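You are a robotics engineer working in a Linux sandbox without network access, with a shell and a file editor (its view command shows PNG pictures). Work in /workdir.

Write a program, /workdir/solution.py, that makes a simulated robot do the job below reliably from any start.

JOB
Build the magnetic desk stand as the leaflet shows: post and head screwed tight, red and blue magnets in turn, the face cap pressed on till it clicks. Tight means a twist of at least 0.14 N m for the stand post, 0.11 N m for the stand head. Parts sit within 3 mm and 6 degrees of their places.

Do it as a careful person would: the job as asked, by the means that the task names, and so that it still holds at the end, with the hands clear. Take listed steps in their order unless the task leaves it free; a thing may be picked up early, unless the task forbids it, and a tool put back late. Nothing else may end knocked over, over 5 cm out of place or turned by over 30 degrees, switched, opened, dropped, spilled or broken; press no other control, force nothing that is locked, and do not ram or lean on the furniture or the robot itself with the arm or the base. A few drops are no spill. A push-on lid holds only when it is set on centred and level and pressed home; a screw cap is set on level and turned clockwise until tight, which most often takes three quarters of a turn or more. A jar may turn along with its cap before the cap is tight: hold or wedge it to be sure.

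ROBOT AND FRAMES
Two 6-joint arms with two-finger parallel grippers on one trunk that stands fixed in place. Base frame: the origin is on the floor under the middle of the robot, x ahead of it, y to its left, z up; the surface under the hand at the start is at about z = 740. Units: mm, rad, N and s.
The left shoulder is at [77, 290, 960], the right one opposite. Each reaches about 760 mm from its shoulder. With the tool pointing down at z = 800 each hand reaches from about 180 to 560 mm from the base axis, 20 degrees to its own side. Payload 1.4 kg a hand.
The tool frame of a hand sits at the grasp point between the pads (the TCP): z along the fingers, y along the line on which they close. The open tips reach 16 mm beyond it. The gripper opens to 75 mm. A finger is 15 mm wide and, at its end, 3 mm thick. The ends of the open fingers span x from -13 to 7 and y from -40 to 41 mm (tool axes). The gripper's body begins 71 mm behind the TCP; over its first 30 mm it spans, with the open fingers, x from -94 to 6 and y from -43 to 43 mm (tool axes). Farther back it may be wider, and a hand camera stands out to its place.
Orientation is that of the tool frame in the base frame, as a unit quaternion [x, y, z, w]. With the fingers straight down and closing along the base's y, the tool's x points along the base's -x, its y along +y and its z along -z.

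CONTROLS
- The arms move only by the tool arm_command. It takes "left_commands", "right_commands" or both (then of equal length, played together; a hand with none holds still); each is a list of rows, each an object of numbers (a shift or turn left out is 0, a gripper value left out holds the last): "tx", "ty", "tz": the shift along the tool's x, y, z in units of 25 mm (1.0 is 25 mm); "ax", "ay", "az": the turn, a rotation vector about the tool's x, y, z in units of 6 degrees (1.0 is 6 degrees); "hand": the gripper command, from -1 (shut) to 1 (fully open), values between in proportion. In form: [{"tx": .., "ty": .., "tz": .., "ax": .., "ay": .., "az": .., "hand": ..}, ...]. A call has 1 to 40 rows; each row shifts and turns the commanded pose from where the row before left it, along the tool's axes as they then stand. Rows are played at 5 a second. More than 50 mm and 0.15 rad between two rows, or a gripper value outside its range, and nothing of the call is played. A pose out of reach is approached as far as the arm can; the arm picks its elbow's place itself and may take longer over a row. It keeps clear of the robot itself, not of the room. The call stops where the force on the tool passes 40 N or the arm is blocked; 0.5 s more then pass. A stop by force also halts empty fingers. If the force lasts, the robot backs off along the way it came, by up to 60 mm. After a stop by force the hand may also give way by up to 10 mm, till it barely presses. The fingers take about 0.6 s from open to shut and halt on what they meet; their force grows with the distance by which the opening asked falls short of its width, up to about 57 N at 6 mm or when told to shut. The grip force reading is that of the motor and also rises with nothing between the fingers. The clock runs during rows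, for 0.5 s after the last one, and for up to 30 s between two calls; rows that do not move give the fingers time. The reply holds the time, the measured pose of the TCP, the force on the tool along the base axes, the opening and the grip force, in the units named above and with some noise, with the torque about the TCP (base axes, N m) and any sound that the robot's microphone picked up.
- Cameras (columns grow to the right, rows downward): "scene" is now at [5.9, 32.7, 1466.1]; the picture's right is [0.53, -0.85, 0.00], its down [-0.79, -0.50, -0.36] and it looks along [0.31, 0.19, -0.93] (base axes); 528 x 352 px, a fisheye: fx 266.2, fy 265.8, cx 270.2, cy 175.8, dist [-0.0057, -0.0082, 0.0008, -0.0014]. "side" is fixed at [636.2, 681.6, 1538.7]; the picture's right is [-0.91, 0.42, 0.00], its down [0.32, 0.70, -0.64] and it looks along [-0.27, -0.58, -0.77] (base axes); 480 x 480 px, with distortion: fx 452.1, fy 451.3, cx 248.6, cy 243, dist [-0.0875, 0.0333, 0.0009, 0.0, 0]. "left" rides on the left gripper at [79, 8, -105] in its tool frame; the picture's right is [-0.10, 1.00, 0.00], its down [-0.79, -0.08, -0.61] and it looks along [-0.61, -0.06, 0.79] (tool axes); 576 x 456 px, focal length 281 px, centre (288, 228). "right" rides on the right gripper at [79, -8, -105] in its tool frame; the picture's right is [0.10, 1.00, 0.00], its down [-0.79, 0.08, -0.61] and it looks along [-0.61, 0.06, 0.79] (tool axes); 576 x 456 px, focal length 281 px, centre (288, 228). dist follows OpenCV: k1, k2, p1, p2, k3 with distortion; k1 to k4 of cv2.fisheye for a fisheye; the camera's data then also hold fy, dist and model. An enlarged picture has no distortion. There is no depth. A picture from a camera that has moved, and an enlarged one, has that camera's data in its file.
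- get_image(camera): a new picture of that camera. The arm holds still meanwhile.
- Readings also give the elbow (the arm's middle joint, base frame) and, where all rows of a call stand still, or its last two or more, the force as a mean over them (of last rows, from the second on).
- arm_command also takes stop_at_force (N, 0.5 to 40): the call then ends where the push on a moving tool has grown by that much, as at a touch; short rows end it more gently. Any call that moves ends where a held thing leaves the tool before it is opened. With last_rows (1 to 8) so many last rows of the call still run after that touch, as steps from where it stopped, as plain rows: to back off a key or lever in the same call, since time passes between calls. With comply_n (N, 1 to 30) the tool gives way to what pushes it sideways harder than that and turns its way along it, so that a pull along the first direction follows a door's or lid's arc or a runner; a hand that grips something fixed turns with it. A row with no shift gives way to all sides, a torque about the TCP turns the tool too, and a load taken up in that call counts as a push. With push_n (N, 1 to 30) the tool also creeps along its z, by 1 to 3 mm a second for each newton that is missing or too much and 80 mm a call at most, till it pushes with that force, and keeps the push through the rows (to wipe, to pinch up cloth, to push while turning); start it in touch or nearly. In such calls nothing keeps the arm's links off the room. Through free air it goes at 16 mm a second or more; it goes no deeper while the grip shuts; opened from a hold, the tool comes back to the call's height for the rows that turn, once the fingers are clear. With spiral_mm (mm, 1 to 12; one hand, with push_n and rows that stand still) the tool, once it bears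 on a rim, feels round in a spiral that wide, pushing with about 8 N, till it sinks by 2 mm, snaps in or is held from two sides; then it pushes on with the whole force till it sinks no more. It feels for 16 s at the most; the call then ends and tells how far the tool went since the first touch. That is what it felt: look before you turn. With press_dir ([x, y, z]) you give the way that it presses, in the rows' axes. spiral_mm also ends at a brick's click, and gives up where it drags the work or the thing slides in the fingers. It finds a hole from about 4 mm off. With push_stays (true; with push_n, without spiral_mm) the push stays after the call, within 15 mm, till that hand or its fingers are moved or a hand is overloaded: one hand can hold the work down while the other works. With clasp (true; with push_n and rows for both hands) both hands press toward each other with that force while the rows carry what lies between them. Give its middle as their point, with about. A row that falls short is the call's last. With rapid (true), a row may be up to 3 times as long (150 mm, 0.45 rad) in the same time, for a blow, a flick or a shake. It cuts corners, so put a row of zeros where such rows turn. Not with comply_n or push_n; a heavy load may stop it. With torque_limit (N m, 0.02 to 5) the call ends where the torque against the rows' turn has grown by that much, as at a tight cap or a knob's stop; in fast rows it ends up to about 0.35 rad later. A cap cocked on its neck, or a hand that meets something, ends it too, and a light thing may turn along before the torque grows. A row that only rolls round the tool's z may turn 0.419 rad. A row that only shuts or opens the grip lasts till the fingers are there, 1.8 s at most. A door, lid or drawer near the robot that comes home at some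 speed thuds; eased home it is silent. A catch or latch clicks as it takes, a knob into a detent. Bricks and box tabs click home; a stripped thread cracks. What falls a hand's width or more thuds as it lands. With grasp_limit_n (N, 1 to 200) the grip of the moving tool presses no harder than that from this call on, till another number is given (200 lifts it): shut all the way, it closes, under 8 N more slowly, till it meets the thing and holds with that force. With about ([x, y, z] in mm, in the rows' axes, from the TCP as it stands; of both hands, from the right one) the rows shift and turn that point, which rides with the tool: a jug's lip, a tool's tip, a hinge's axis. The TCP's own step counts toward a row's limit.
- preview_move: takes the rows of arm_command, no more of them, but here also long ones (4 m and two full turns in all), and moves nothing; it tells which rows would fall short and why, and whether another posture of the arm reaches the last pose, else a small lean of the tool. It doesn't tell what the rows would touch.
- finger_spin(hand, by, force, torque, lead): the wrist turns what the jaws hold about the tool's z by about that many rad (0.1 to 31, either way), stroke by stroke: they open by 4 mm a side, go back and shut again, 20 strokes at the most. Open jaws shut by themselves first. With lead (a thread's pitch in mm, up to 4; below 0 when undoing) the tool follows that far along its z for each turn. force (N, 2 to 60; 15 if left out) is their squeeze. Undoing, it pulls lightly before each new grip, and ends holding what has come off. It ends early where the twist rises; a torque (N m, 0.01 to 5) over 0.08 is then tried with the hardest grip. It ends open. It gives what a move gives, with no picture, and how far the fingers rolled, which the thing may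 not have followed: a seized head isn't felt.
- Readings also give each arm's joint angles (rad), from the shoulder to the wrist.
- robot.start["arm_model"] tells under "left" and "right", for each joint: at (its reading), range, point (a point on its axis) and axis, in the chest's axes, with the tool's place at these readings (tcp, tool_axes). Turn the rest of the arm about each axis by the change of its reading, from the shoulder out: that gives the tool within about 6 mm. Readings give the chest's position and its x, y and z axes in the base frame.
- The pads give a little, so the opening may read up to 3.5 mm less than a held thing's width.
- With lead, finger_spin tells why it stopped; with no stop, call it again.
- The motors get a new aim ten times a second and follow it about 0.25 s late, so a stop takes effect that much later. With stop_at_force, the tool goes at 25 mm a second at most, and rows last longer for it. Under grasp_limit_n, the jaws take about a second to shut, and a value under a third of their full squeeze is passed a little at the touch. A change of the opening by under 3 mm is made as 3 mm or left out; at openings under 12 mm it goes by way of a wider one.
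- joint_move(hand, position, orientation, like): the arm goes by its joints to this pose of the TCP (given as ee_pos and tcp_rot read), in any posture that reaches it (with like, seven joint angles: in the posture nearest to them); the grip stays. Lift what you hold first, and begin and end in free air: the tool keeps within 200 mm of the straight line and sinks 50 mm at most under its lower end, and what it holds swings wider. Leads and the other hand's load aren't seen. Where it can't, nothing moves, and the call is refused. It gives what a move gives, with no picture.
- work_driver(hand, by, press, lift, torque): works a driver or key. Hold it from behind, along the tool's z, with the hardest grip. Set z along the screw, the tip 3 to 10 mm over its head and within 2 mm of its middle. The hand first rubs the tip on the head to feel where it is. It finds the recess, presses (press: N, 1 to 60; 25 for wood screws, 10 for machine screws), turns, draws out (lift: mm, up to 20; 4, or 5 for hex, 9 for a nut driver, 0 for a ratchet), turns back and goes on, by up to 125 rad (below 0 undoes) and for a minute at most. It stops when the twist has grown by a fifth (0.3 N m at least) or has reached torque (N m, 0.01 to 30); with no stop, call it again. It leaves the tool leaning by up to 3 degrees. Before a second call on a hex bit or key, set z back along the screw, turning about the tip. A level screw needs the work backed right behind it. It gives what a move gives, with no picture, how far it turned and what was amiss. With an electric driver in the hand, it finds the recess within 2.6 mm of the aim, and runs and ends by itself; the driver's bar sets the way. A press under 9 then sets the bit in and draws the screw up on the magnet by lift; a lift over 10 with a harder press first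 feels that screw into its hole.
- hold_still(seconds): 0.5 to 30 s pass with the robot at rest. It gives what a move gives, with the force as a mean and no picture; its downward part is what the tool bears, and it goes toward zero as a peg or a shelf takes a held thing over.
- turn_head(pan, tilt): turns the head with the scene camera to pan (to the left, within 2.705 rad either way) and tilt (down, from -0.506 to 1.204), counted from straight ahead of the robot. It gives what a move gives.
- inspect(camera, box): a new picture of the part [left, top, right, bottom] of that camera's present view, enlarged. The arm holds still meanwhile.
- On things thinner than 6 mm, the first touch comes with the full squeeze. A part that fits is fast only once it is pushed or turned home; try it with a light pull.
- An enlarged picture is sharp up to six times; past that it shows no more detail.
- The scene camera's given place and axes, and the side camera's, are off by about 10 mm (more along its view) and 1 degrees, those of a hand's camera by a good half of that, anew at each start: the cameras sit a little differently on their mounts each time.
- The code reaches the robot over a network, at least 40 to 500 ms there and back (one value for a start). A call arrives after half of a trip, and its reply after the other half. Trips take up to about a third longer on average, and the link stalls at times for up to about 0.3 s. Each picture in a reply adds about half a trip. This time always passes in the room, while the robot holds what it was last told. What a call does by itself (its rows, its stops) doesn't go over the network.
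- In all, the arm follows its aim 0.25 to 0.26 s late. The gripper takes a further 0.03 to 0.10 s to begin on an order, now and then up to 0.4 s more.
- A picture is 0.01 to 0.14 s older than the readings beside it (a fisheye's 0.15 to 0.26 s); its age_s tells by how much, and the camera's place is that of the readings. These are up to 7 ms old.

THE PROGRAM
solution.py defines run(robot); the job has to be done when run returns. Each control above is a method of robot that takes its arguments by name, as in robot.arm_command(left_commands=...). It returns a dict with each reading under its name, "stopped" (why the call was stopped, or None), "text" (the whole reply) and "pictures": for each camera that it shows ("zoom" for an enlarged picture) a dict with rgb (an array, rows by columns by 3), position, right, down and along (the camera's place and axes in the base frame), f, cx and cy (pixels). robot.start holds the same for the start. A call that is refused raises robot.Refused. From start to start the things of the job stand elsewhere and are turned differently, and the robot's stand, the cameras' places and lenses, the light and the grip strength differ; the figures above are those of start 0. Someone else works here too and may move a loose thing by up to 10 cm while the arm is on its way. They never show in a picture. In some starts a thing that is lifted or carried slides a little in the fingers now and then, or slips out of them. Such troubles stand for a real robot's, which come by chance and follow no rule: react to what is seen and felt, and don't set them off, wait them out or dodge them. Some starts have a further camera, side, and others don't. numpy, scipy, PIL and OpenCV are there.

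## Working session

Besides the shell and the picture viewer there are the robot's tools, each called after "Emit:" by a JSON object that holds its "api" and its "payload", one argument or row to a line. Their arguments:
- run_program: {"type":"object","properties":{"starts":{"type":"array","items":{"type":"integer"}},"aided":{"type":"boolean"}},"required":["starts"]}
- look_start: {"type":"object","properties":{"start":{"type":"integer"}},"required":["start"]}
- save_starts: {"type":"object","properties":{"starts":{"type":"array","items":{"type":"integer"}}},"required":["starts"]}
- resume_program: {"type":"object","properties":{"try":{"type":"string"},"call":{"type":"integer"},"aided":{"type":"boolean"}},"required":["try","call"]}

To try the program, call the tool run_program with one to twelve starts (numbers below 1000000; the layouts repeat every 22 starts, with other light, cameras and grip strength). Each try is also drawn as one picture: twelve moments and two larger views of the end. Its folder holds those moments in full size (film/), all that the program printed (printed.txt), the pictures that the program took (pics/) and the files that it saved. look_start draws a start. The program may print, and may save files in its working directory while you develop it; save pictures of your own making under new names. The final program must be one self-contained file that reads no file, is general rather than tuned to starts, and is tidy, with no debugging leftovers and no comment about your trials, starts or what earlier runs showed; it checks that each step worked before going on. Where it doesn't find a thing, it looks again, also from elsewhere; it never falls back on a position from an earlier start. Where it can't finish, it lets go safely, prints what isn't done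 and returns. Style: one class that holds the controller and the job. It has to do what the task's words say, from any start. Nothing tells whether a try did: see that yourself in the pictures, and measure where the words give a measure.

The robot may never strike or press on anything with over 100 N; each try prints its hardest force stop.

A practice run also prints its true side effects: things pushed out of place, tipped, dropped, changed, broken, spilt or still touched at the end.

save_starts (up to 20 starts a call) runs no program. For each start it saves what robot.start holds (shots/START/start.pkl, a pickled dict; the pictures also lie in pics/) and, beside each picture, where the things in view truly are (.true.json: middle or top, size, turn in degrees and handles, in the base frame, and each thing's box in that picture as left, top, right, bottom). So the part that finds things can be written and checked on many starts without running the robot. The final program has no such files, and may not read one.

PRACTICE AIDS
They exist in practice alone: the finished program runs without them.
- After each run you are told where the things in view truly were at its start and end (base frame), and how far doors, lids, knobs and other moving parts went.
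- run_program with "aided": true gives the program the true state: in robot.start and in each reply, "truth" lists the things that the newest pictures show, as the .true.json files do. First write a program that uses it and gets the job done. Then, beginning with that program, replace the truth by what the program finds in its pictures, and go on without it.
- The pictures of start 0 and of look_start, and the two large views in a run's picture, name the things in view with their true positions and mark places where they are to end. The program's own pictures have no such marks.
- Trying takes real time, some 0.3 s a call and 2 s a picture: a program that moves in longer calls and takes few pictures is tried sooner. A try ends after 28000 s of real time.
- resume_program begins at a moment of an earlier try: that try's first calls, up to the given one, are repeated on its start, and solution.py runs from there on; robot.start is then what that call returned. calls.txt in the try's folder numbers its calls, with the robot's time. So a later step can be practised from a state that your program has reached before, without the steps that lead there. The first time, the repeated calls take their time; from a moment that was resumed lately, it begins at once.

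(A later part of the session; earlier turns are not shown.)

```bash
cd /workdir && for s in 9 10; do echo "== $s"; cut -c1-230 runs/029_start$s/log.txt | grep -v '^ screw\|^ watch\|^ see\|^CAL\|^STATE\|^PICK ballast\|^SITS True ballast'; done
```

```text
== 9
STOCK v1 foot(418,47) cover(402,364) head(418,-128) cap(509,-219) ballast(346,181) ballast(281,181) post(451,182) ring(300,311) red(484,-71) red(454,-37) red(340,-218) blue(356,-124) blue(236,-105) blue(280,-219) # 10
 release ballast z 2.3 [-2.4, 1.1, 1.5]
 release ballast z 2.7 [-0.4, 0.6, 4.6]
PICK cover left cost 4.50 pitch 10 lean 0 at [403. 365. 752.] calls 7 open 24.20 grasp [ 3.9   0.   31.58] # 176
   trim 12 False [ 1.16 -1.05  6.98]
   trim 12 False [ 0.9  -1.    4.17]
 release cover z 9.2 [-0.8, 1.3, 0.4]
SITS True cover v47 stand 0.74 foot 0.74 cover 0.60 [-0.02 -0.47 -0.11  0.06 -0.15  0.01] foot [418.1  46.4] 0.58 [([429.0, 50.0, 780.0], -90.0, 0)]
PICK ring left cost 10.09 pitch 10 lean 0 at [301. 312. 751.] calls 10 open 22.60 grasp [ 2.22  0.   18.97] # 253
   trim 12 False [ 1.15 -0.86  4.6 ]
 release ring z 32.4 [-1.6, 1.1, 1.1]
SITS True ring v54 stand 0.63 foot 0.73 ring 0.71 [ 0.05  0.15 -0.54 -0.26 -0.07  0.01] foot [419.64  48.33] 1.10 [([429.0, 50.0, 780.0], -90.0, 0)]
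PICK post left cost 0.01 pitch 10 lean 0 at [451. 183. 752.] calls 12 open 19.00 grasp [ 9.72  0.   60.87] # 301
 release post z 49.5 [0.7, -0.1, 0.4]
SITS True post v66 stand 0.63 foot 0.72 post 0.84 [-0.51  0.18 -0.75 -0.03 -0.16 -0.  ] foot [419.86  47.91] 1.81 [([429.0, 50.0, 780.0], -90.0, 0)]
strokes 29.00 left [  10.     44.99 -115.01]
strokes 22.00 right [ 20.   119.09 -30.91]
 stroke 160 False 0.07 -0.00 0.04 F [-1.9, -0.3, 7.8] e [-1.9  0.5 -2.2] 0.2 left 4.4 [([430.0, 50.0, 849.0], 91.0, 0)] [([429.0, 50.0, 780.0], -90.0, 0)] # 369
 stroke 160 False 0.06 0.03 0.04 F [-1.4, 0.2, 7.4] e [-1.7  0.6 -4.2] 0.3 left 3.8 [([430.0, 51.0, 849.0], -68.0, 0)] [([430.0, 51.0, 780.0], -90.0, 0)] # 379
 stroke 160 False 0.03 0.03 0.02 F [-1.9, 0.4, 7.7] e [-1.7  0.3 -4.8] 0.4 left 3.3 [([430.0, 51.0, 848.0], 133.0, 0)] [([430.0, 51.0, 780.0], -91.0, 0)] # 390
 stroke 160 False 0.03 0.05 0.05 F [-1.8, 0.5, 5.6] e [-2.5 -0.1 -3.5] 0.2 left 2.7 [([430.0, 51.0, 848.0], -27.0, 0)] [([430.0, 51.0, 780.0], -91.0, 0)] # 403
 stroke 160 False 0.01 0.06 0.03 F [-0.9, 0.0, 9.5] e [-2.4  0.5 -1.2] 0.5 left 2.2 [([430.0, 51.0, 847.0], 174.0, 0)] [([430.0, 51.0, 780.0], -91.0, 0)] # 417
 stroke 160 False 0.06 0.10 0.08 F [-0.3, 0.3, 6.3] e [-2.6  1.4 -3.2] 0.4 left 1.6 [([430.0, 52.0, 847.0], 16.0, 0)] [([430.0, 52.0, 780.0], -91.0, 0)] # 435
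 stroke 161 False 0.08 0.04 0.07 0.02 0.06 0.07 0.08 0.04 0.02 0.04 F [-0.7, 0.4, 18.8] e [-2.8  1.2 -3.9] 0.4 left 1.1 [([430.0, 52.0, 846.0], -145.0, 0)] [([430.0, 52.0, 780.0], -92.0, 0)] # 461
   trim 12 False [-2.38  1.1  -3.01]
 stroke 168 False 0.03 0.05 0.02 0.05 0.08 0.02 0.04 0.02 0.04 0.06 0.07 0.02 0.06 0.05 F [-1.1, 0.6, 15.9] e [-2.2  1.9 -7.5] 0.3 left 0.5 [([430.0, 52.0, 845.0], 48.0, 0)] [([430.0, 52.0, 780.0], -92.0, 0)] # 493
   trim 12 False [-1.26 -0.23 -0.82]
 stroke 168 False 0.05 0.06 0.08 0.05 0.04 0.04 0.07 0.04 0.05 0.03 0.04 0.06 0.07 0.08 F [-1.1, 0.4, 17.4] e [-2.2  1.5 -4.9] 0.8 left -0.0 [([430.0, 52.0, 845.0], -117.0, 0)] [([430.0, 52.0, 780.0], -92.0, 0)] # 525
 stroke 30 True 0.27 0.21* 0.29 0.23* 0.32 0.25* 0.28 0.20* 0.31 0.23* 0.35 0.25* 0.30 0.28* F [0.7, 0.8, 15.4] e [-0.7  2.5 -4.8] 1.3 left -0.0 [([430.0, 52.0, 845.0], -136.0, 0)] [([430.0, 52.0, 780.0], -95.0, 0)] # 564
ramp 0 0.22 [-2.5, 0.6, 26.5] -0.97 [([430.0, 52.0, 845.0], -136.0, 0)] [([430.0, 52.0, 780.0], -95.0, 0)]
ramp 1 0.24 [-1.6, 0.5, 27.0] -2.86 [([430.0, 52.0, 845.0], -137.0, 0)] [([430.0, 52.0, 780.0], -95.0, 0)]
ramp 2 0.33 [-1.8, 0.8, 27.1] -4.58 [([430.0, 52.0, 845.0], -138.0, 0)] [([430.0, 52.0, 780.0], -95.0, 0)]
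ramp 3 0.34 [-2.0, 0.8, 26.9] -6.34 [([431.0, 52.0, 845.0], -139.0, 0)] [([431.0, 52.0, 780.0], -95.0, 0)]
ramp 4 0.28 [-1.3, 0.5, 26.2] -8.68 [([431.0, 52.0, 845.0], -140.0, 0)] [([431.0, 52.0, 780.0], -96.0, 0)]
ramp 5 0.29 [-1.7, 0.1, 26.6] -10.45 [([431.0, 52.0, 845.0], -141.0, 0)] [([431.0, 52.0, 780.0], -96.0, 0)]
ramp 6 0.25 [-1.5, 0.0, 27.4] -12.81 [([431.0, 52.0, 845.0], -141.0, 0)] [([431.0, 52.0, 780.0], -96.0, 0)]
ramp 7 0.24 [-2.3, 0.3, 27.0] -14.87 [([431.0, 52.0, 845.0], -142.0, 0)] [([431.0, 52.0, 780.0], -96.0, 0)]
ramp 8 0.22 [-0.8, 0.1, 27.1] -16.82 [([431.0, 52.0, 845.0], -142.0, 0)] [([431.0, 52.0, 780.0], -96.0, 0)]
ramp 9 0.16 [-1.3, 1.6, 26.6] -19.13 [([431.0, 52.0, 845.0], -143.0, 0)] [([431.0, 52.0, 780.0], -97.0, 0)]
ramp 10 0.20 [-0.8, 0.3, 26.0] -21.12 [([431.0, 52.0, 845.0], -143.0, 0)] [([431.0, 52.0, 780.0], -97.0, 0)]
ramp 11 0.21 [-0.4, 0.3, 26.8] -23.09 [([431.0, 52.0, 845.0], -143.0, 0)] [([431.0, 52.0, 780.0], -97.0, 0)]
ramp 12 0.31 [-1.5, 1.1, 26.5] -24.58 [([431.0, 52.0, 845.0], -144.0, 0)] [([431.0, 52.0, 780.0], -97.0, 0)]
ramp 13 0.30 [-1.1, -0.6, 25.8] -26.64 [([431.0, 52.0, 845.0], -145.0, 0)] [([431.0, 52.0, 780.0], -97.0, 0)]
ramp 14 0.31 [-0.1, -0.2, 27.5] -28.31 [([431.0, 52.0, 845.0], -145.0, 0)] [([431.0, 52.0, 780.0], -98.0, 0)]
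ramp 15 0.32 [-0.7, 0.3, 24.9] -30.12 [([431.0, 52.0, 845.0], -146.0, 0)] [([431.0, 52.0, 780.0], -98.0, 0)]
ramp 16 0.33 [-0.2, -0.8, 25.9] -32.57 [([431.0, 52.0, 845.0], -147.0, 0)] [([431.0, 52.0, 780.0], -98.0, 0)]
ramp 17 0.30 [-1.7, 0.7, 26.7] -34.41 [([431.0, 52.0, 845.0], -148.0, 0)] [([431.0, 52.0, 780.0], -98.0, 0)]
ramp 18 0.30 [-0.1, -0.5, 26.9] -36.46 [([431.0, 52.0, 845.0], -148.0, 0)] [([431.0, 52.0, 780.0], -99.0, 0)]
ramp 19 0.24 [-0.6, 0.3, 24.7] -38.59 [([431.0, 52.0, 845.0], -149.0, 0)] [([431.0, 52.0, 780.0], -99.0, 0)]
ramp 20 0.25 [-0.7, -0.8, 25.1] -40.72 [([432.0, 52.0, 845.0], -149.0, 0)] [([432.0, 52.0, 780.0], -99.0, 0)]
ramp 21 0.21 [0.2, 0.8, 25.5] -42.96 [([432.0, 52.0, 845.0], -150.0, 0)] [([432.0, 52.0, 780.0], -99.0, 0)]
ramp 22 0.18 [-0.3, 1.0, 25.2] -45.04 [([432.0, 52.0, 845.0], -150.0, 0)] [([432.0, 52.0, 780.0], -99.0, 0)]
ramp 23 0.22 [-0.9, 1.2, 24.7] -46.82 [([432.0, 52.0, 845.0], -150.0, 0)] [([432.0, 52.0, 780.0], -100.0, 0)]
ramp 24 0.29 [-0.7, -0.3, 24.5] -48.53 [([432.0, 52.0, 845.0], -151.0, 0)] [([432.0, 52.0, 780.0], -100.0, 0)]
lag [0.26 1.28 0.88 0.65 0.71 0.72] [0.38 1.25 0.99 0.69 0.68 0.78] kick [1.   1.58 2.   0.99 0.59 2.08 1.   2.86 2.   1.51 2.2  1.3 ]
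== 10
STOCK v1 foot(378,38) cover(425,356) head(425,-109) cap(409,-226) ballast(244,175) ballast(309,174) post(415,173) ring(266,305) red(469,17) red(294,-226) red(222,-38) blue(491,-220) blue(234,-225) blue(202,8) # 10
 release ballast z 3.5 [-2.7, 0.8, 3.8]
 release ballast z 3.8 [0.0, 1.6, 6.2]
PICK cover left cost 4.50 pitch 10 lean 0 at [425. 356. 752.] calls 12 open 23.80 grasp [ 4.65  0.   31.56] # 157
   trim 12 False [ 2.67 -2.82  8.72]
   trim 12 False [ 1.44 -1.21  5.41]
 release cover z 9.7 [-1.1, 1.4, 1.2]
SITS True cover v44 stand 0.66 foot 0.65 cover 0.66 [-0.05 -0.11  0.72 -0.34 -0.89 -0.01] foot [380.33  38.51] 179.38 [([379.0, 50.0, 780.0], -90.0, 0)]
PICK ring left cost 14.79 pitch -5 lean 0 at [264. 306. 751.] calls 10 open 21.60 grasp [ 1.51  0.   18.81] # 245
 release ring z 34.2 [-0.6, 0.8, 0.7]
SITS True ring v52 stand 0.65 foot 0.67 ring 0.67 [-0.01  0.28  0.01 -0.06  0.05  0.  ] foot [379.82  37.4 ] 179.50 [([379.0, 50.0, 780.0], -90.0, 0)]
PICK post left cost 0.01 pitch 10 lean 0 at [415. 174. 752.] calls 8 open 19.00 grasp [10.38  0.   60.69] # 277
   trim 12 False [ 2.37 -2.18  6.48]
 release post z 48.9 [-1.8, 0.6, 1.8]
SITS True post v60 stand 0.66 foot 0.69 post 0.81 [-0.45  0.24 -0.38 -0.17 -0.24 -0.  ] foot [379.61  36.78] 179.52 [([379.0, 50.0, 780.0], -90.0, 0)]
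strokes 29.00 left [  10.     40.54 -119.46]
strokes 28.00 right [ 10.   126.56 -33.44]
 stroke 160 False 0.08 0.06 0.07 F [-1.3, -0.3, 9.8] e [-2.9  0.4 -4.3] 0.5 left 4.8 [([379.0, 51.0, 849.0], 90.0, 0)] [([379.0, 51.0, 780.0], -90.0, 0)] # 323
 stroke 160 False 0.03 0.06 0.06 F [0.0, -1.3, 9.4] e [-2.5  1.8 -4.9] 0.7 left 4.2 [([379.0, 52.0, 849.0], -69.0, 0)] [([379.0, 52.0, 780.0], -91.0, 0)] # 333
 stroke 160 False 0.04 0.06 0.07 F [-0.7, -1.6, 9.4] e [-2.6  1.5 -3.1] 0.5 left 3.6 [([379.0, 52.0, 848.0], 131.0, 0)] [([379.0, 52.0, 780.0], -92.0, 0)] # 345
 stroke 160 False 0.04 0.07 0.06 F [-1.2, -0.9, 10.1] e [-2.4  2.1 -2.9] 0.3 left 3.1 [([379.0, 53.0, 848.0], -28.0, 0)] [([379.0, 53.0, 780.0], -92.0, 0)] # 356
 stroke 160 False 0.07 0.08 0.05 F [-2.1, -0.6, 10.1] e [-2.5  2.7 -3.4] 0.3 left 2.5 [([379.0, 54.0, 847.0], 172.0, 0)] [([379.0, 54.0, 780.0], -93.0, 0)] # 366
 stroke 160 False 0.05 0.04 0.05 F [-1.9, -1.6, 10.4] e [-3.1  1.3 -0.8] 0.3 left 2.0 [([378.0, 55.0, 847.0], 13.0, 0)] [([378.0, 55.0, 780.0], -94.0, 0)] # 376
 stroke 160 False 0.08 0.02 0.09 F [-0.2, -1.7, 10.7] e [-2.7  1.7 -0.7] 0.4 left 1.4 [([378.0, 55.0, 846.0], -146.0, 0)] [([378.0, 55.0, 780.0], -94.0, 0)] # 387
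 stroke 168 False 0.05 0.03 0.02 0.04 0.09 0.08 0.04 0.06 0.06 0.04 0.09 0.06 0.08 0.10 F [-0.1, -1.3, 18.7] e [-5.1  3.1 -4.8] 0.5 left 0.8 [([378.0, 57.0, 845.0], 46.0, 0)] [([378.0, 57.0, 780.0], -95.0, 0)] # 408
 stroke 162 False 0.05 0.06 0.03 0.05 0.06 0.05 0.10 0.09 0.07 0.10 0.08 0.11 0.20 0.14* 0.22 0.17* 0.28 0.20* F [1.0, -1.6, 17.4] e [-5.4  3.3 -6.1] 0.5 left 0.3 [([377.0, 59.0, 845.0], -115.0, 0)] [([377.0, 59.0, 780.0], -96.0, 
 stroke 66 True 0.34 0.23* 0.31 0.26* 0.38 0.28* 0.32 0.23* 0.29 0.21* 0.20 0.19* 0.16 0.16* 0.23 0.20* 0.30 0.22* 0.27 0.23* 0.34 0.25* 0.36 0.28* 0.32 0.25* 0.29 0.22* 0.26 0.24* 0.29 0.22* 0.28 0.26* 0.31 0.25* 0.38 0.31* F [1.
PICK head left cost 0.40 pitch 15 lean 0 at [ 426. -110.  752.] calls 18 open 57.40 grasp [ 6.18  0.   25.99] # 548
 release head z 133.3 [-0.1, -1.7, -0.4]
SITS True head v78 stand 0.78 post 0.91 head 0.89 [ 0.26 -0.38 -0.91 -0.14 -0.29  0.24] foot [375.93  50.7 ] 179.30 [([374.0, 62.0, 780.0], -105.0, 0)]
strokes 29.00 left [  10.     41.71 -118.29]
strokes 26.00 right [ 15.   127.93 -32.07]
 stroke 160 False 0.06 0.09 0.04 F [-1.9, 0.2, 8.6] e [-3.4  2.6 -1.8] 0.7 left 4.2 [([375.0, 66.0, 899.0], 115.0, 1)] [([372.0, 67.0, 781.0], -112.0, 1)] # 577
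 stroke 160 False 0.06 0.12 0.09 F [-1.9, 1.9, 7.6] e [-1.6  5.  -2.8] 0.8 left 3.7 [([376.0, 72.0, 899.0], -44.0, 3)] [([371.0, 73.0, 782.0], -121.0, 2)] # 588
 stroke 160 False 0.06 0.08 0.07 F [-3.1, 1.0, 8.5] e [-3.   5.2 -1.6] 0.7 left 3.1 [([374.0, 79.0, 899.0], 157.0, 2)] [([370.0, 80.0, 782.0], -129.0, 2)] # 599
 stroke 160 False 0.04 0.07 0.04 F [-2.1, 1.3, 10.6] e [-3.4  4.8 -2.2] 0.7 left 2.6 [([373.0, 85.0, 898.0], -3.0, 2)] [([368.0, 86.0, 782.0], -138.0, 2)] # 611
 stroke 160 False 0.07 0.05 0.05 F [-2.9, 1.4, 9.8] e [-3.4  3.9 -0.2] 0.8 left 2.0 [([371.0, 91.0, 898.0], -162.0, 2)] [([367.0, 92.0, 782.0], -145.0, 2)] # 622
 stroke 160 False 0.09 0.07 0.05 F [-2.4, 0.4, 9.8] e [-3.8  4.7 -1.2] 0.8 left 1.5 [([370.0, 98.0, 897.0], 38.0, 2)] [([366.0, 99.0, 782.0], -155.0, 2)] # 633
 stroke 168 False 0.05 0.08 0.05 0.09 0.07 0.13 0.06 0.10 0.10 0.14 0.07* 0.15 0.07* 0.09 0.08 0.09 F [-2.9, 1.6, 15.9] e [-6.   8.5 -3.5] 0.6 left 0.9 [([368.0, 108.0, 897.0], -130.0, 4)] [([361.0, 111.0, 783.0], -173.0, 3)] # 66
 stroke 168 False 0.09 0.09 0.09 0.12 0.09 0.11 0.14 0.10 0.13 0.11 0.07 0.10 0.09 0.05 F [-2.3, 1.2, 16.7] e [-5.7  8.4 -0.7] 0.7 left 0.3 [([363.0, 119.0, 897.0], 96.0, 4)] [([356.0, 121.0, 783.0], 171.0, 3)] # 685
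 stroke 168 False 0.07 0.07 0.07 0.08 0.09 0.10 0.11 0.10 0.10 0.08 0.11 0.07 0.06 0.10 F [-2.6, -0.5, 15.2] e [-6.   9.2 -1.9] 1.0 left -0.0 [([358.0, 131.0, 897.0], -54.0, 4)] [([349.0, 134.0, 783.0], 151.0, 4)] # 707
 stroke 168 False 0.06 0.08 0.09 0.11 0.10 0.07 0.11 0.12 0.09 0.09 0.03 0.09 0.08 0.06 F [-1.8, 0.8, 15.8] e [-4.1  9.6 -2.7] 0.7 left -0.0 [([352.0, 143.0, 897.0], -153.0, 5)] [([343.0, 145.0, 784.0], 132.0, 5)] # 729
 stroke 168 False 0.08 0.08 0.05 0.08 0.11 0.10 0.11 0.07 0.10 0.16 0.10* 0.14 0.18 0.12* 0.19 0.11* 0.23 0.13* F [-0.7, 2.8, 15.4] e [-2.  16.2 -1.3] 1.2 left -0.0 [([347.0, 162.0, 897.0], 100.0, 5)] [([341.0, 169.0, 784.0], 94.0
TROUBLE the stand is not seen v91 stand 0.22
STOCK v93 cap(409,-226) red(469,17) red(294,-226) red(222,-37) blue(491,-220) blue(234,-225) blue(202,8) # 778
strokes 28.00 left [  10.     53.96 -106.04]
strokes 9.00 right [ 40.   124.35  -0.65]
 stroke 12 True 0.47 0.33* F [0.5, -0.7, 16.6] e [-2.7  3.  -2. ] 0.8 left -0.0 [([335.0, 176.0, 894.0], 98.0, 0)] [([336.0, 176.0, 780.0], 102.0, 0)] # 792
ramp 0 0.37 [0.1, -1.4, 24.4] -0.96 [([335.0, 176.0, 894.0], 96.0, 0)] [([335.0, 176.0, 780.0], 101.0, 0)]
ramp 1 0.36 [1.8, -0.8, 24.5] -2.64 [([335.0, 176.0, 894.0], 95.0, 0)] [([335.0, 176.0, 780.0], 101.0, 0)]
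ramp 2 0.40 [1.8, -1.9, 25.3] -4.38 [([335.0, 176.0, 894.0], 93.0, 0)] [([335.0, 176.0, 780.0], 100.0, 0)]
ramp 3 0.42 [1.1, -1.4, 25.1] -6.20 [([335.0, 176.0, 894.0], 91.0, 0)] [([335.0, 176.0, 780.0], 100.0, 0)]
ramp 4 0.45 [1.3, -0.9, 25.4] -8.09 [([335.0, 176.0, 894.0], 89.0, 0)] [([335.0, 176.0, 780.0], 100.0, 0)]
ramp 5 0.46 [1.5, -1.8, 25.5] -10.05 [([335.0, 176.0, 894.0], 87.0, 0)] [([335.0, 176.0, 780.0], 99.0, 0)]
ramp 6 0.50 [0.9, -0.8, 25.7] -11.96 [([334.0, 176.0, 894.0], 86.0, 0)] [([334.0, 176.0, 780.0], 98.0, 0)]
ramp 7 0.50 [2.0, -1.2, 25.1] -13.78 [([334.0, 176.0, 894.0], 84.0, 0)] [([334.0, 176.0, 780.0], 98.0, 0)]
ramp 8 0.49 [1.3, -2.6, 25.3] -15.59 [([334.0, 176.0, 894.0], 82.0, 0)] [([334.0, 176.0, 780.0], 97.0, 0)]
ramp 9 0.55 [0.3, -2.0, 25.4] -17.60 [([334.0, 176.0, 894.0], 80.0, 0)] [([334.0, 176.0, 780.0], 97.0, 0)]
ramp 10 0.52 [2.4, -3.7, 25.4] -19.51 [([333.0, 176.0, 894.0], 78.0, 0)] [([333.0, 176.0, 780.0], 96.0, 0)]
ramp 11 0.35 [2.5, -3.6, 25.5] -22.42 [([332.0, 175.0, 894.0], 75.0, 0)] [([332.0, 175.0, 780.0], 94.0, 0)]
ramp 12 0.43 [1.5, -1.6, 25.3] -23.65 [([331.0, 175.0, 894.0], 74.0, 0)] [([331.0, 175.0, 780.0], 93.0, 0)]
ramp 13 0.47 [2.1, -2.3, 25.3] -25.60 [([331.0, 175.0, 894.0], 72.0, 0)] [([331.0, 175.0, 780.0], 92.0, 0)]
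ramp 14 0.36 [1.6, -2.5, 24.6] -28.48 [([329.0, 175.0, 894.0], 69.0, 0)] [([329.0, 175.0, 780.0], 89.0, 0)]
ramp 15 0.42 [1.9, -4.1, 25.2] -29.65 [([329.0, 175.0, 894.0], 68.0, 0)] [([329.0, 175.0, 780.0], 89.0, 0)]
ramp 16 0.52 [2.3, -3.4, 24.7] -31.47 [([328.0, 175.0, 894.0], 66.0, 0)] [([328.0, 175.0, 780.0], 88.0, 0)]
ramp 17 0.39 [1.5, -3.5, 26.0] -34.26 [([326.0, 175.0, 894.0], 64.0, 0)] [([326.0, 175.0, 780.0], 85.0, 0)]
ramp 18 0.45 [1.3, -3.4, 25.2] -35.71 [([326.0, 175.0, 894.0], 62.0, 0)] [([326.0, 175.0, 780.0], 85.0, 0)]
ramp 19 0.42 [0.1, -3.6, 25.5] -38.01 [([324.0, 175.0, 894.0], 60.0, 0)] [([324.0, 175.0, 780.0], 82.0, 0)]
ramp 20 0.45 [0.8, -3.5, 24.7] -40.14 [([323.0, 175.0, 894.0], 58.0, 0)] [([323.0, 175.0, 780.0], 81.0, 0)]
ramp 21 0.34 [1.1, -4.0, 25.7] -42.58 [([321.0, 175.0, 894.0], 55.0, 0)] [([321.0, 175.0, 780.0], 79.0, 0)]
ramp 22 0.46 [-0.3, -3.1, 26.0] -43.93 [([321.0, 175.0, 894.0], 54.0, 0)] [([321.0, 175.0, 780.0], 78.0, 0)]
ramp 23 0.45 [0.3, -3.9, 26.2] -45.89 [([320.0, 175.0, 894.0], 52.0, 0)] [([320.0, 175.0, 780.0], 76.0, 0)]
ramp 24 0.31 [0.5, -3.2, 26.0] -49.16 [([317.0, 175.0, 894.0], 49.0, 0)] [([317.0, 175.0, 780.0], 73.0, 0)]
PICK red left cost 11.14 pitch 10 lean 0 at [470.  18. 752.] calls 13 open 10.80 grasp [ 3.22  0.   21.62] # 913
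 release red z 146.2 [-1.6, 1.0, 4.4]
SITS True red v102 stand 0.87 head 0.89 red 0.75 [-0.14 -0.11  0.11  0.12 -0.01  0.  ] foot [319.5 165.4] -151.54 [([317.0, 175.0, 780.0], 73.0, 0)]
PICK red left cost 13.93 pitch 20 lean 0 at [ 294. -226.  752.] calls 8 open 10.60 grasp [ 5.56  0.   22.22] # 939
 release red z 146.4 [-2.2, 2.1, 4.0]
SITS True red v108 stand 0.76 head 0.88 red 0.82 [0.42 0.08 0.   0.04 0.04 0.  ] foot [319.88 165.18] -151.42 [([317.0, 175.0, 780.0], 73.0, 0)]
PICK red left cost 14.10 pitch -5 lean 0 at [223. -38. 752.] calls 7 open 10.80 grasp [ 1.14  0.   22.17] # 964
 release red z 146.4 [-2.2, 0.3, 2.5]
SITS True red v114 stand 0.71 head 0.86 red 0.80 [-0.13 -0.08  0.16  0.04 -0.7  -0.  ] foot [317.82 165.98] -151.34 [([317.0, 175.0, 780.0], 73.0, 0)]
PICK blue left cost 32.86 pitch 25 lean 0 at [ 234. -226.  752.] calls 13 open 10.60 grasp [ 5.5  -0.   21.28] # 999
TROUBLE the blue does not go in v129 red 0.65 stand 0.69 head 0.78
 release blue z -0.9 [-1.2, 3.1, 3.8]
SETDOWN left [296.94 -40.04 752.  ] # 1087
STOCK v131 cap(409,-226) blue(491,-220) blue(296,-42) blue(202,8) # 1096
   steer miss [ 0.01 -0.13 -1.86  0.1   0.47 -0.01] at [-1.01 -0.04  1.81  1.    0.02  0.07] # 1097
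PICK blue left cost 30.98 pitch 15 lean 0 at [297. -43. 752.] calls 13 open 10.60 grasp [ 4.5  -0.   21.73] # 1112
 release blue z 145.6 [-1.9, -0.3, 5.0]
SITS True blue v137 stand 0.68 head 0.84 red 0.80 [-0.2   0.06  0.2   0.03 -0.28 -0.  ] foot [319.97 164.27] -151.09 [([318.0, 175.0, 780.0], 73.0, 0)]
TROUBLE the blue is not where it was v138 red 0.07
STOCK v140 cap(409,-226) blue(491,-220) blue(245,43) # 1144
PICK blue right cost 33.48 pitch 25 lean 0 at [246.  44. 752.] calls 10 open 10.60 grasp [ 5.66  0.   22.48] # 1157
 release blue z 147.9 [-1.7, -4.1, 1.1]
SITS True blue v146 stand 0.63 head 0.76 red 0.61 [ 0.09 -0.07  0.59  0.43 -0.14  0.  ] foot [319.58 169.52] -151.21 [([318.0, 175.0, 780.0], 73.0, 0)]
TROUBLE the blue is not where it was v148 red 0.24
STOCK v150 cap(409,-226) blue(491,-220) # 1196
PICK blue right cost 13.38 pitch 5 lean 0 at [ 492. -221.  740.] calls 8 open 10.60 grasp [ 2.18 -0.   21.78] # 1207
 release blue z -2.9 [0.7, -0.2, 2.4]
SETDOWN right [236.68 -59.25 752.  ] # 1212
PICK blue left cost 29.02 pitch 15 lean 0 at [237. -60. 752.] calls 10 open 10.60 grasp [ 3.66 -0.   21.85] # 1227
 release blue z 145.8 [-3.5, 0.9, 5.0]
SITS True blue v158 stand 0.66 head 0.85 red 0.80 [-0.09 -0.01  0.25  0.19  0.36  0.  ] foot [319.97 164.49] -151.04 [([318.0, 175.0, 780.0], 73.0, 0)]
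PICK cap right cost 6.75 pitch 25 lean 0 at [ 410. -227.  752.] calls 8 open 57.60 grasp [ 6.05 -0.   21.17] # 1256
  !call 1257 arm_command stopped in row 14 (right hand): the held thing left the tool; the commanded pose is now the measured one ['heard: thud', 'stopped in row 14 (right hand): the held thing left the tool; the commanded pose is
TROUBLE the arm did not get there: stopped in row 14 (right hand): the held thing left the tool; the commanded pose is now the measured one v160 cap 0.70
STOCK v162 cap(342,-241) # 1266
PICK cap right cost 8.23 pitch 25 lean 0 at [ 342. -242.  752.] calls 11 open 57.60 grasp [ 5.62  0.   21.  ] # 1280
 release cap z 150.1 [0.2, -1.3, 1.7]
SITS True cap v168 stand 0.81 head 0.85 cap 0.71 [ 0.01  0.03 -0.77  0.17 -0.08 -0.  ] foot [317.26 170.5 ] -151.12 [([318.0, 175.0, 780.0], 73.0, 0)]
presspitch 30.00
press 3 [-0.3, -1.2, 3.1] [ 0.63 -0.54 -0.97  0.54  0.56  0.08] [([318.0, 175.0, 910.0], -38.0, 0)]
press 6 [-0.4, 0.4, 5.6] [-0.53 -0.12 -1.95  0.46  0.68  0.12] [([318.0, 175.0, 910.0], -38.0, 0)]
press 10 [-1.7, -1.5, 10.4] [-1.25 -0.47 -3.54  0.34  1.02  0.21] [([318.0, 175.0, 910.0], -38.0, 0)]
press 14 [0.7, -0.2, 15.1] [-2.85 -0.64 -4.86  0.15  1.36  0.15] [([317.0, 175.0, 910.0], -38.0, 0)]
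  !call 1315 arm_command None ['heard: snap']
press 18 [2.0, -1.6, 17.7] [-3.88 -1.6  -7.55 -0.13  1.74  0.08] [([318.0, 175.0, 909.0], -38.0, 0)]
press 22 [0.0, -1.8, 21.9] [ -4.46  -2.99 -10.3   -0.53   2.1    0.05] [([318.0, 175.0, 909.0], -38.0, 0)]
press 26 [0.6, -2.4, 25.0] [ -5.64  -3.22 -16.62  -1.1    2.74   0.09] [([318.0, 175.0, 909.0], -38.0, 0)]
press 30 [1.3, 0.1, 27.1] [ -6.28  -3.11 -17.65  -1.08   3.14  -0.18] [([318.0, 175.0, 909.0], -38.0, 0)]
SITS True cap v169 stand 0.77 head 0.80 cap 0.71 [ 0.1  -0.23  0.4   0.06 -0.11  0.  ] foot [317.3  169.97] -151.12 [([318.0, 175.0, 780.0], 73.0, 0)]
lag [0.28 1.31 0.99 0.67 0.72 0.64] [0.48 1.3  0.94 0.57 0.79 0.72] kick [1.   3.03 2.   1.19 1.29 2.6  1.   2.24 2.   1.   0.89 1.59]
```

```bash
cd /workdir && cat > tools/lg.sh <<'E'
#!/bin/bash
# usage: lg.sh run_start [grep pattern]
cut -c1-${W:-200} /workdir/runs/$1/log.txt | sed 's/\.0\([],]\)/\1/g; s/  */ /g' | grep -E "${2:-.}"
E
chmod +x tools/lg.sh; for s in 0 3 7; do echo "== $s"; W=400 tools/lg.sh 029_start$s '^ stroke|^strokes|TROUBLE|^press|!call|release cap|cap v' | sed -E 's/(False|True) ([0-9.* -]{30})[0-9.* -]*([0-9.* -]{24}) F/\1 \2..\3 F/' | cut -c1-210 | awk '/PICK head/{f=1} {print}' | tail -n +9; done
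```

```text
== 0
 stroke 160 False 0.01 0.06 0.08 F [0.6, 0.2, 1.9] e [-10.4 -2. -29.9] 0.9 left 1.5 [([470, 55, 848], -139, 2)] [([468, 56, 781], -104, 2)] # 369
TROUBLE the fingers did not close on the post v62 stand 0.53 foot 0.50 post 0.90
strokes 28.00 left [ 10. 51.54 -108.46]
strokes 14.00 right [ 30. 106.05 -23.95]
 stroke 168 False 0.02 0.07 0.07 0.04 0.05 0.07 ..0.07 0.04 0.09 0.08 0.05 F [3, -0.1, 16.9] e [ -7.7 -2.9 -15.3] 1.6 left 0.9 [([466, 56, 845], 54, 0)] [([466, 56, 780], -104, 0)] # 431
 stroke 168 False 0.03 0.06 0.05 0.06 0.08 0.07 ...06 0.09 0.08 0.22 0.13* F [-0.6, 1.9, 15.6] e [-10.3 -3.9 -17.1] 1.1 left 0.3 [([464, 56, 845], -114, 0)] [([464, 56, 780], -105, 0)] # 466
 stroke 168 False 0.24 0.19* 0.21 0.16* 0.20 0.1..20 0.14* 0.20 0.14* 0.11 F [-1.1, 
TROUBLE the stand is not seen v69 stand 0.12
strokes 28.00 left [ 10. 53.6 -106.4]
strokes 14.00 right [ 30. 110.87 -19.13]
 stroke 39 True 0.30 0.18* 0.32 0.21* 0.24 0.2..2* 0.35 0.25* 0.33 0.27* F [2.9, 0.7, 17.5] e [-5.8 -5.1 -8.6] 2.0 left -0.0 [([433, 89, 845], 138, 0)] [([433, 89, 780], 172, 0)] # 693
strokes 28.00 left [ 10. 53.43 -106.57]
strokes 11.00 right [ 40. 110.78 -19.22]
 stroke 160 False 0.05 0.07 0.04 F [0.3, -0.6, 9.1] e [-5.9 -3.1 -4.2] 0.9 left 4.9 [([432, 89, 898], -2, 0)] [([432, 89, 780], 172, 0)] # 757
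 stroke 160 False 0.05 0.07 0.04 F [0.4, 1.4, 8.9] e [-6.9 -3.4 -2.8] 1.0 left 4.3 [([431, 88, 898], -162, 0)] [([431, 88, 780], 172, 0)] # 772
 stroke 160 False 0.08 0.02 0.08 F [-2.4, 0.2, 12.1] e [-5.7 -3.7 -3.2] 0.7 left 3.8 [([432, 88, 897], 39, 0)] [([431, 88, 780], 170, 0)] # 783
 stroke 160 False 0.05 0.05 0.08 F [-1.3, 1.6, 9] e [-6.2 -2.9 -4. ] 0.4 left 3.2 [([431, 89, 897], -121, 0)] [([431, 89, 780], 169, 0)] # 795
 stroke 160 False 0.04 0.07 0.03 F [-2.7, 1.2, 8.1] e [-7.6 -4.6 -3.6] 0.4 left 2.7 [([430, 88, 896], 79, 0)] [([430, 88, 780], 169, 0)] # 811
 stroke 160 False 0.08 0.08 0.07 F [-2.9, 0, 9.9] e [-7.2 -2.9 -3.8] 0.7 left 2.1 [([430, 89, 896], -80, 1)] [([429, 89, 780], 167, 0)] # 822
 stroke 160 False 0.05 0.05 0.07 F [-2.6, 0.6, 8.3] e [-6.2 -1.2 -2.3] 0.6 left 1.6 [([431, 91, 896], 120, 1)] [([428, 91, 781], 164, 1)] # 836
 stroke 161 False 0.07 0.08 0.08 0.08 0.07 0.07 0.07 0.06 0.05 0.03 F [-1.1, 2.7, 17.6] e [-9.7 -0.9 -7.5] 0.9 left 1.0 [([428, 91, 894], -41, 0)] [([427, 91, 780], 164, 0)] # 856
 stroke 168 False 0.06 0.03 0.05 0.05 0.04 0.06 ...08 0.04 0.12 0.16 0.08* F [-2.3, 3.4, 17.8] e [-9. -1.2 -4.5] 0.9 left 0.4 [([429, 92, 894], 152, 1)] [([428, 93, 781], 157, 1)] # 887
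 stroke 24 True 0.19 0.12* 0.67 0.47* F [0.5, 1.1, 17.4] e [-4.3 1. -5. ] 2.5 left 0.3 [([429, 95, 894], 131, 0)] [([429, 95, 780], 153, 0)] # 909
TROUBLE the red is not where it was v99 red 0.11
TROUBLE the fingers did not close on the red v109 red 0.46
TROUBLE the fingers did not close on the red v113 red 0.58
 release cap z 149.4 [-1.5, -2, 1.8]
SITS False cap v153 stand 0.37 head 0.41 cap 0.16 [-0.17 -0.04 -0.13 0.31 0.45 0. ] foot [454.48 118.86] 0.76 [([429, 95, 780], 152, 0)]
presspitch 30.00
press 3 [0, -1.2, 2.1] [-1.9 1.02 0.39 0.05 -0.07 -0.09] [([427, 93, 912], -7, 5)]
press 6 [0.1, 0.1, 5] [-1.78 0.8 -0.5 0.01 0.04 -0.1 ] [([427, 93, 912], -7, 5)]
press 10 [0.2, -0.9, 10] [-3.41 0.6 -2.17 -0.21 0.38 0.02] [([427, 93, 912], -7, 5)]
press 14 [-0.6, -2, 13.7] [-4.29 -0.3 -3.84 -0.64 0.87 0.12] [([427, 93, 912], -7, 5)]
press 18 [-0.6, -1, 19] [-4.57 -0.41 -4.96 -1.01 1.24 0.14] [([427, 93, 912], -7, 5)]
press 22 [2, -0.6, 22.2] [-6.04 -1.28 -8.12 -1.29 1.7 0.21] [([427, 93, 912], -7, 5)]
press 26 [0, 0.3, 24.9] [ -6.84 -1.72 -14.25 -1.84 2.24 0.36] [([427, 93, 912], -7, 5)]
press 30 [3.6, 2.1, 29.9] [ -7.72 -1.42 -15.38 -1.89 2.44 0.45] [([427, 93, 912], -7, 6)]
SITS False cap v154 stand 0.40 head 0.39 cap 0.18 [-0.01 -0.1 0.03 1.53 0.54 -0. ] foot [456.44 120.69] 0.76 [([429, 95, 780], 152, 0)]
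== 3
 stroke 150 False 0.09 0.10 0.13 F [-4.1, -2.8, 0.9] e [-19.1 -9.2 -34.5] -0.1 left 1.8 [([458, -13, 851], 89, 5)] [([452, -15, 784], -117, 5)] # 522
 stroke 160 False 0.00 0.06 0.09 0.11 0.15 0.11* 0.11 0.09 F [-2.7, -2.5, 10.3] e [-24.9 -9.4 -35.3] -0.3 left 1.2 [([434, -20, 849], -72, 3)] [([432, -23, 782], -132, 3)] # 550
 stroke 156 False 0.07 0.06 0.07 0.05 0.07 0.11 ..0.10 0.11 0.10 0.03 0.07 F [-2.4, -2.9, 11.1] e [-13.2 -7.9 -30.3] -1.0 left 0.7 [([429, -28, 846], 128, 1)] [([428, -28, 781], -138, 1)] # 581
 stroke 156 False 0.03 0.09 0.07 0.08 0.10 0.06 ..0.07 0.10 0.06 0.08 0.01 F [-2, -2.1, 15.8] e [ -9.4 -6.7 -13.9] -0.2 left 0.2 [([427, -29, 845], -27, 0)] [([427, -29, 780], -139, 0)] # 612
 stroke 150 False 0.06 0.04 0.06 0.06 0.04 0.05 ..9* 0.25 0.18* 0.25 0.18* F [-1.1, -3.4, 15.9] e [-10.7 -6.6 -14.3] -0.3 left -0.0 [([424, -29, 845], -159, 0)] [([424, -30, 780], -144, 0)] # 683
 stroke 42 True 0.35 0.25* 0.33 0.25* 0.35 0.2..7* 0.38 0.27* 0.43 0.32* F [3.3, 2, 14.4] e [ -8.4 -6.7 -12.4] 1.3 left -0.0 [([423, -31, 845], -169, 0)] [([423, -31, 780], -148, 0)] # 745
strokes 14.00 left [ 30. 24.01 -105.99]
strokes 29.00 right [ 10. 117.76 -42.24]
 stroke 160 False 0.11 0.07 0.07 F [-2.3, -3.6, 7.1] e [-2.7 -1. -3.9] 0.2 left 4.6 [([422, -29, 899], -31, 1)] [([421, -31, 781], -151, 1)] # 858
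 stroke 160 False 0.04 0.07 0.06 F [-2.7, -2.6, 7.5] e [-3.2 -0.5 -3.6] 0.3 left 4.0 [([419, -29, 898], 169, 1)] [([419, -30, 781], -154, 1)] # 870
 stroke 160 False 0.07 0.07 0.06 F [-1.6, -2.5, 9.7] e [-2.4 -1.4 -1.9] 0.2 left 3.5 [([418, -30, 897], 10, 0)] [([417, -30, 780], -155, 0)] # 880
 stroke 160 False 0.05 0.04 0.06 F [-0.6, -1.3, 10.2] e [-1. -3.1 0.2] 0.3 left 2.9 [([417, -30, 896], -150, 0)] [([417, -31, 780], -156, 0)] # 890
 stroke 160 False 0.08 0.07 0.02 F [-2.4, -2.6, 5.6] e [-2. -3.5 -2.8] 0.1 left 2.4 [([417, -30, 896], 51, 0)] [([417, -31, 780], -156, 0)] # 901
 stroke 160 False 0.07 0.04 0.06 F [-3, -3.3, 5.2] e [-3. -0.9 -3.7] 0.2 left 1.8 [([417, -29, 896], -109, 1)] [([416, -30, 780], -157, 1)] # 912
 stroke 166 False 0.06 0.08 0.06 0.04 0.02 0.06 0.06 F [-3.2, -3.3, 17] e [-2.7 -2.9 -4.9] 0.5 left 1.2 [([416, -30, 895], 85, 0)] [([416, -30, 780], -158, 0)] # 927
 stroke 168 False 0.02 0.01 0.07 0.06 0.04 0.05 ..0.03 0.06 0.06 0.05 0.07 F [-1, -1, 15.5] e [-2.7 -3.3 -5.2] 0.4 left 0.6 [([415, -30, 894], -82, 0)] [([415, -30, 780], -158, 0)] # 951
 stroke 162 False 0.04 0.04 0.08 0.06 0.08 0.04 ..6* 0.24 0.15* 0.21 0.17* F [-2.4, -1.4, 16.1] e [-3.2 -2.5 -5.5] 0.3 left 0.1 [([414, -29, 894], 116, 0)] [([414, -29, 780], -160, 0)] # 987
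 stroke 48 True 0.37 0.15* 0.24 0.13* 0.27 0.1..3* 0.30 0.22* 0.41 0.29* F [0.6, -1, 17.3] e [ -4.7 -19.2 -4.9] -0.1 left -0.0 [([413, -54, 894], 68, 0)] [([413, -54, 780], 164, 0)] # 1048
TROUBLE the blue does not go in v151 red 0.78 stand 0.73 head 0.86
 release cap z 148.1 [-0.7, -1, -0.8]
SITS True cap v187 stand 0.89 head 0.88 cap 0.58 [-0.23 -0.08 -0.35 -0.18 -0.89 -1.3 ] foot [416.02 -40.85] -83.21 [([413, -55, 780], 163, 0)]
presspitch 10.00
press 3 [-0.3, -0.4, 3.2] [-0.03 0.03 -0.87 -0.23 -0.19 -0.05] [([413, -55, 910], -80, 0)]
press 6 [-1.3, -0.9, 5.7] [-0.42 0.04 -2.02 -0.33 -0.03 -0.03] [([413, -55, 910], -80, 0)]
press 10 [-2.1, -1, 9.6] [-0.59 -0.37 -2.82 -0.54 0.04 -0.03] [([413, -55, 910], -80, 0)]
 !call 1461 arm_command None ['heard: snap']
press 14 [0.2, 0.2, 13.5] [-0.64 -0.2 -4.3 -0.71 0.09 -0. ] [([413, -55, 909], -80, 0)]
press 18 [1.6, 1, 19.4] [-0.4 -0.52 -4.86 -0.75 0.13 -0.04] [([413, -55, 909], -80, 0)]
press 22 [-0.6, 0.1, 22.7] [-0.4 -1.1 -5.7 -0.81 0.24 -0.02] [([413, -55, 909], -80, 0)]
press 26 [-0.3, 0.7, 25.9] [-1.96 -1.62 -7.91 -1.24 0.67 0.07] [([413, -55, 909], -80, 0)]
press 30 [0.8, 0.5, 27.6] [ -2.26 -2.45 -12.36 -1.65 1.22 0.03] [([413, -55, 909], -80, 0)]
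SITS True cap v188 stand 0.77 head 0.72 cap 0.72 [ 0.08 0.13 -0.27 -0.35 -0.13 -0. ] foot [414.98 -39.56] -83.16 [([413, -55, 780], 163, 0)]
== 7
 stroke 160 False 0.04 0.04 0.08 F [-5.9, 1.9, 8.8] e [ 2.1 1.2 -0.9] 0.9 left 1.6 [([483, 52, 847], 26, 0)] [([483, 52, 780], -92, 0)] # 446
 stroke 161 False 0.05 0.04 0.07 0.04 0.06 0.05 0.03 0.06 0.04 0.04 F [-4.1, 0.6, 24] e [ 2.3 -0.3 10.9] 1.0 left 1.1 [([484, 52, 846], -136, 0)] [([484, 52, 780], -93, 0)] # 474
 stroke 168 False 0.04 0.01 0.05 0.07 0.03 0.07 ..0.06 0.05 0.03 0.04 0.07 F [-3.9, 0.5, 18.6] e [ 2.8 1.4 -3.1] 0.9 left 0.5 [([484, 52, 845], 57, 0)] [([484, 52, 780], -93, 0)] # 497
 stroke 168 False 0.06 0.04 0.03 0.02 0.05 0.07 ...04 0.09 0.11 0.27 0.23* F [-3, 0.8, 19] e [ 3.4 1. -5.8] 1.1 left -0.0 [([485, 53, 845], -106, 0)] [([485, 53, 780], -95, 0)] # 521
 stroke 12 True 0.37 0.27* F [0, -1.1, 19.7] e [4.9 2.5 5.1] 1.7 left -0.0 [([486, 53, 845], -112, 0)] [([486, 53, 780], -95, 0)] # 543
strokes 19.00 left [ 25. 43.49 -101.51]
strokes 6.00 right [ 45. 94.92 -20.08]
 stroke 145 False 0.06 0.08 0.07 F [-3.7, 0.5, 8.4] e [-0.8 0. -2.1] 0.4 left 4.6 [([486, 53, 898], -84, 0)] [([486, 53, 780], -95, 0)] # 604
 stroke 145 False 0.05 0.09 0.10 F [-5.7, 1.3, 7.7] e [ 1.4 1.3 -6.8] -0.2 left 4.1 [([488, 55, 898], 130, 1)] [([486, 55, 781], -98, 1)] # 620
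 stroke 145 False 0.07 0.07 0.08 F [-5.7, 0.7, 7.3] e [-0.2 3.2 -6.4] 0.1 left 3.6 [([486, 56, 897], -15, 0)] [([486, 56, 780], -99, 0)] # 641
 stroke 145 False 0.06 0.07 0.06 F [-3.4, 1.1, 9.5] e [-0.4 3.6 -4.3] 1.3 left 3.1 [([486, 56, 898], -159, 2)] [([489, 55, 781], -105, 2)] # 662
 stroke 145 False 0.06 0.05 0.06 F [-2.6, 0.6, 10.6] e [-1.8 2.1 -3.2] 1.6 left 2.6 [([485, 55, 898], 57, 3)] [([491, 53, 782], -110, 3)] # 683
 stroke 145 False 0.09 0.07 0.04 F [-3.4, 0.2, 9.1] e [-5. 3. -6.7] 1.3 left 2.1 [([484, 56, 899], -86, 5)] [([492, 54, 783], -114, 4)] # 704
 stroke 145 False 0.06 0.02 0.08 F [-3, 0.2, 9.5] e [ -3.7 2.6 -10.3] 1.3 left 1.6 [([487, 57, 897], 131, 3)] [([492, 55, 782], -112, 3)] # 725
 stroke 156 False 0.05 0.09 0.07 0.10 0.05 0.05 0.07 0.09 0.07 0.06 F [-4.5, -1.2, 11.5] e [ -5. 8.6 -30.7] 0.1 left 1.0 [([485, 60, 895], -24, 0)] [([485, 60, 780], -97, 0)] # 753
 stroke 156 False 0.07 0.02 0.09 0.05 0.11 0.04 ..0.07 0.04 0.07 0.06 0.09 F [-2.6, 0, 13.8] e [ -7.2 10.5 -28.2] 1.1 left 0.5 [([481, 65, 894], -163, 1)] [([482, 64, 780], -90, 1)] # 784
 stroke 156 False 0.06 0.06 0.09 0.10 0.04 0.06 ..2* 0.22 0.13* 0.28 0.17* F [-3, -1.8, 19.1] e [-0.6 3.2 -9.6] 1.5 left -0.0 [([487, 63, 894], 44, 0)] [([487, 63, 780], -102, 0)] # 824
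 stroke 156 False 0.09 0.14 0.09* 0.20 0.12* 0.2...14 0.15 0.06* 0.13 0.06 F [-3.5, -3.3, 17.6] e [ -1.1 -22.9 -5.5] -0.4 left -0.0 [([486, 32, 900], -111, 14)] [([492, 6, 790], 110, 14)] # 879
TROUBLE the stand is not seen v99 stand 0.09
strokes 13.00 left [ 30. 31.07 -93.93]
strokes 6.00 right [ 50. 100.27 -29.73]
 stroke 27 True 0.20 0.13* 0.13 0.11* 0.46 0.28* F [3.1, -1.4, 12] e [ 9. -0.9 -20.9] 2.8 left -0.0 [([519, 13, 894], -161, 0)] [([520, 13, 780], 61, 0)] # 926
TROUBLE the red is not where it was v125 red 0.36
TROUBLE no red is found v140 cap 0.24 red 0.35 red 0.31 red 0.39
TROUBLE no red is found v155 cap 0.19 red 0.58
TROUBLE no red is found v170 cap 0.23 red 0.50
TROUBLE no red is found v185 cap 0.27 red 0.62
```

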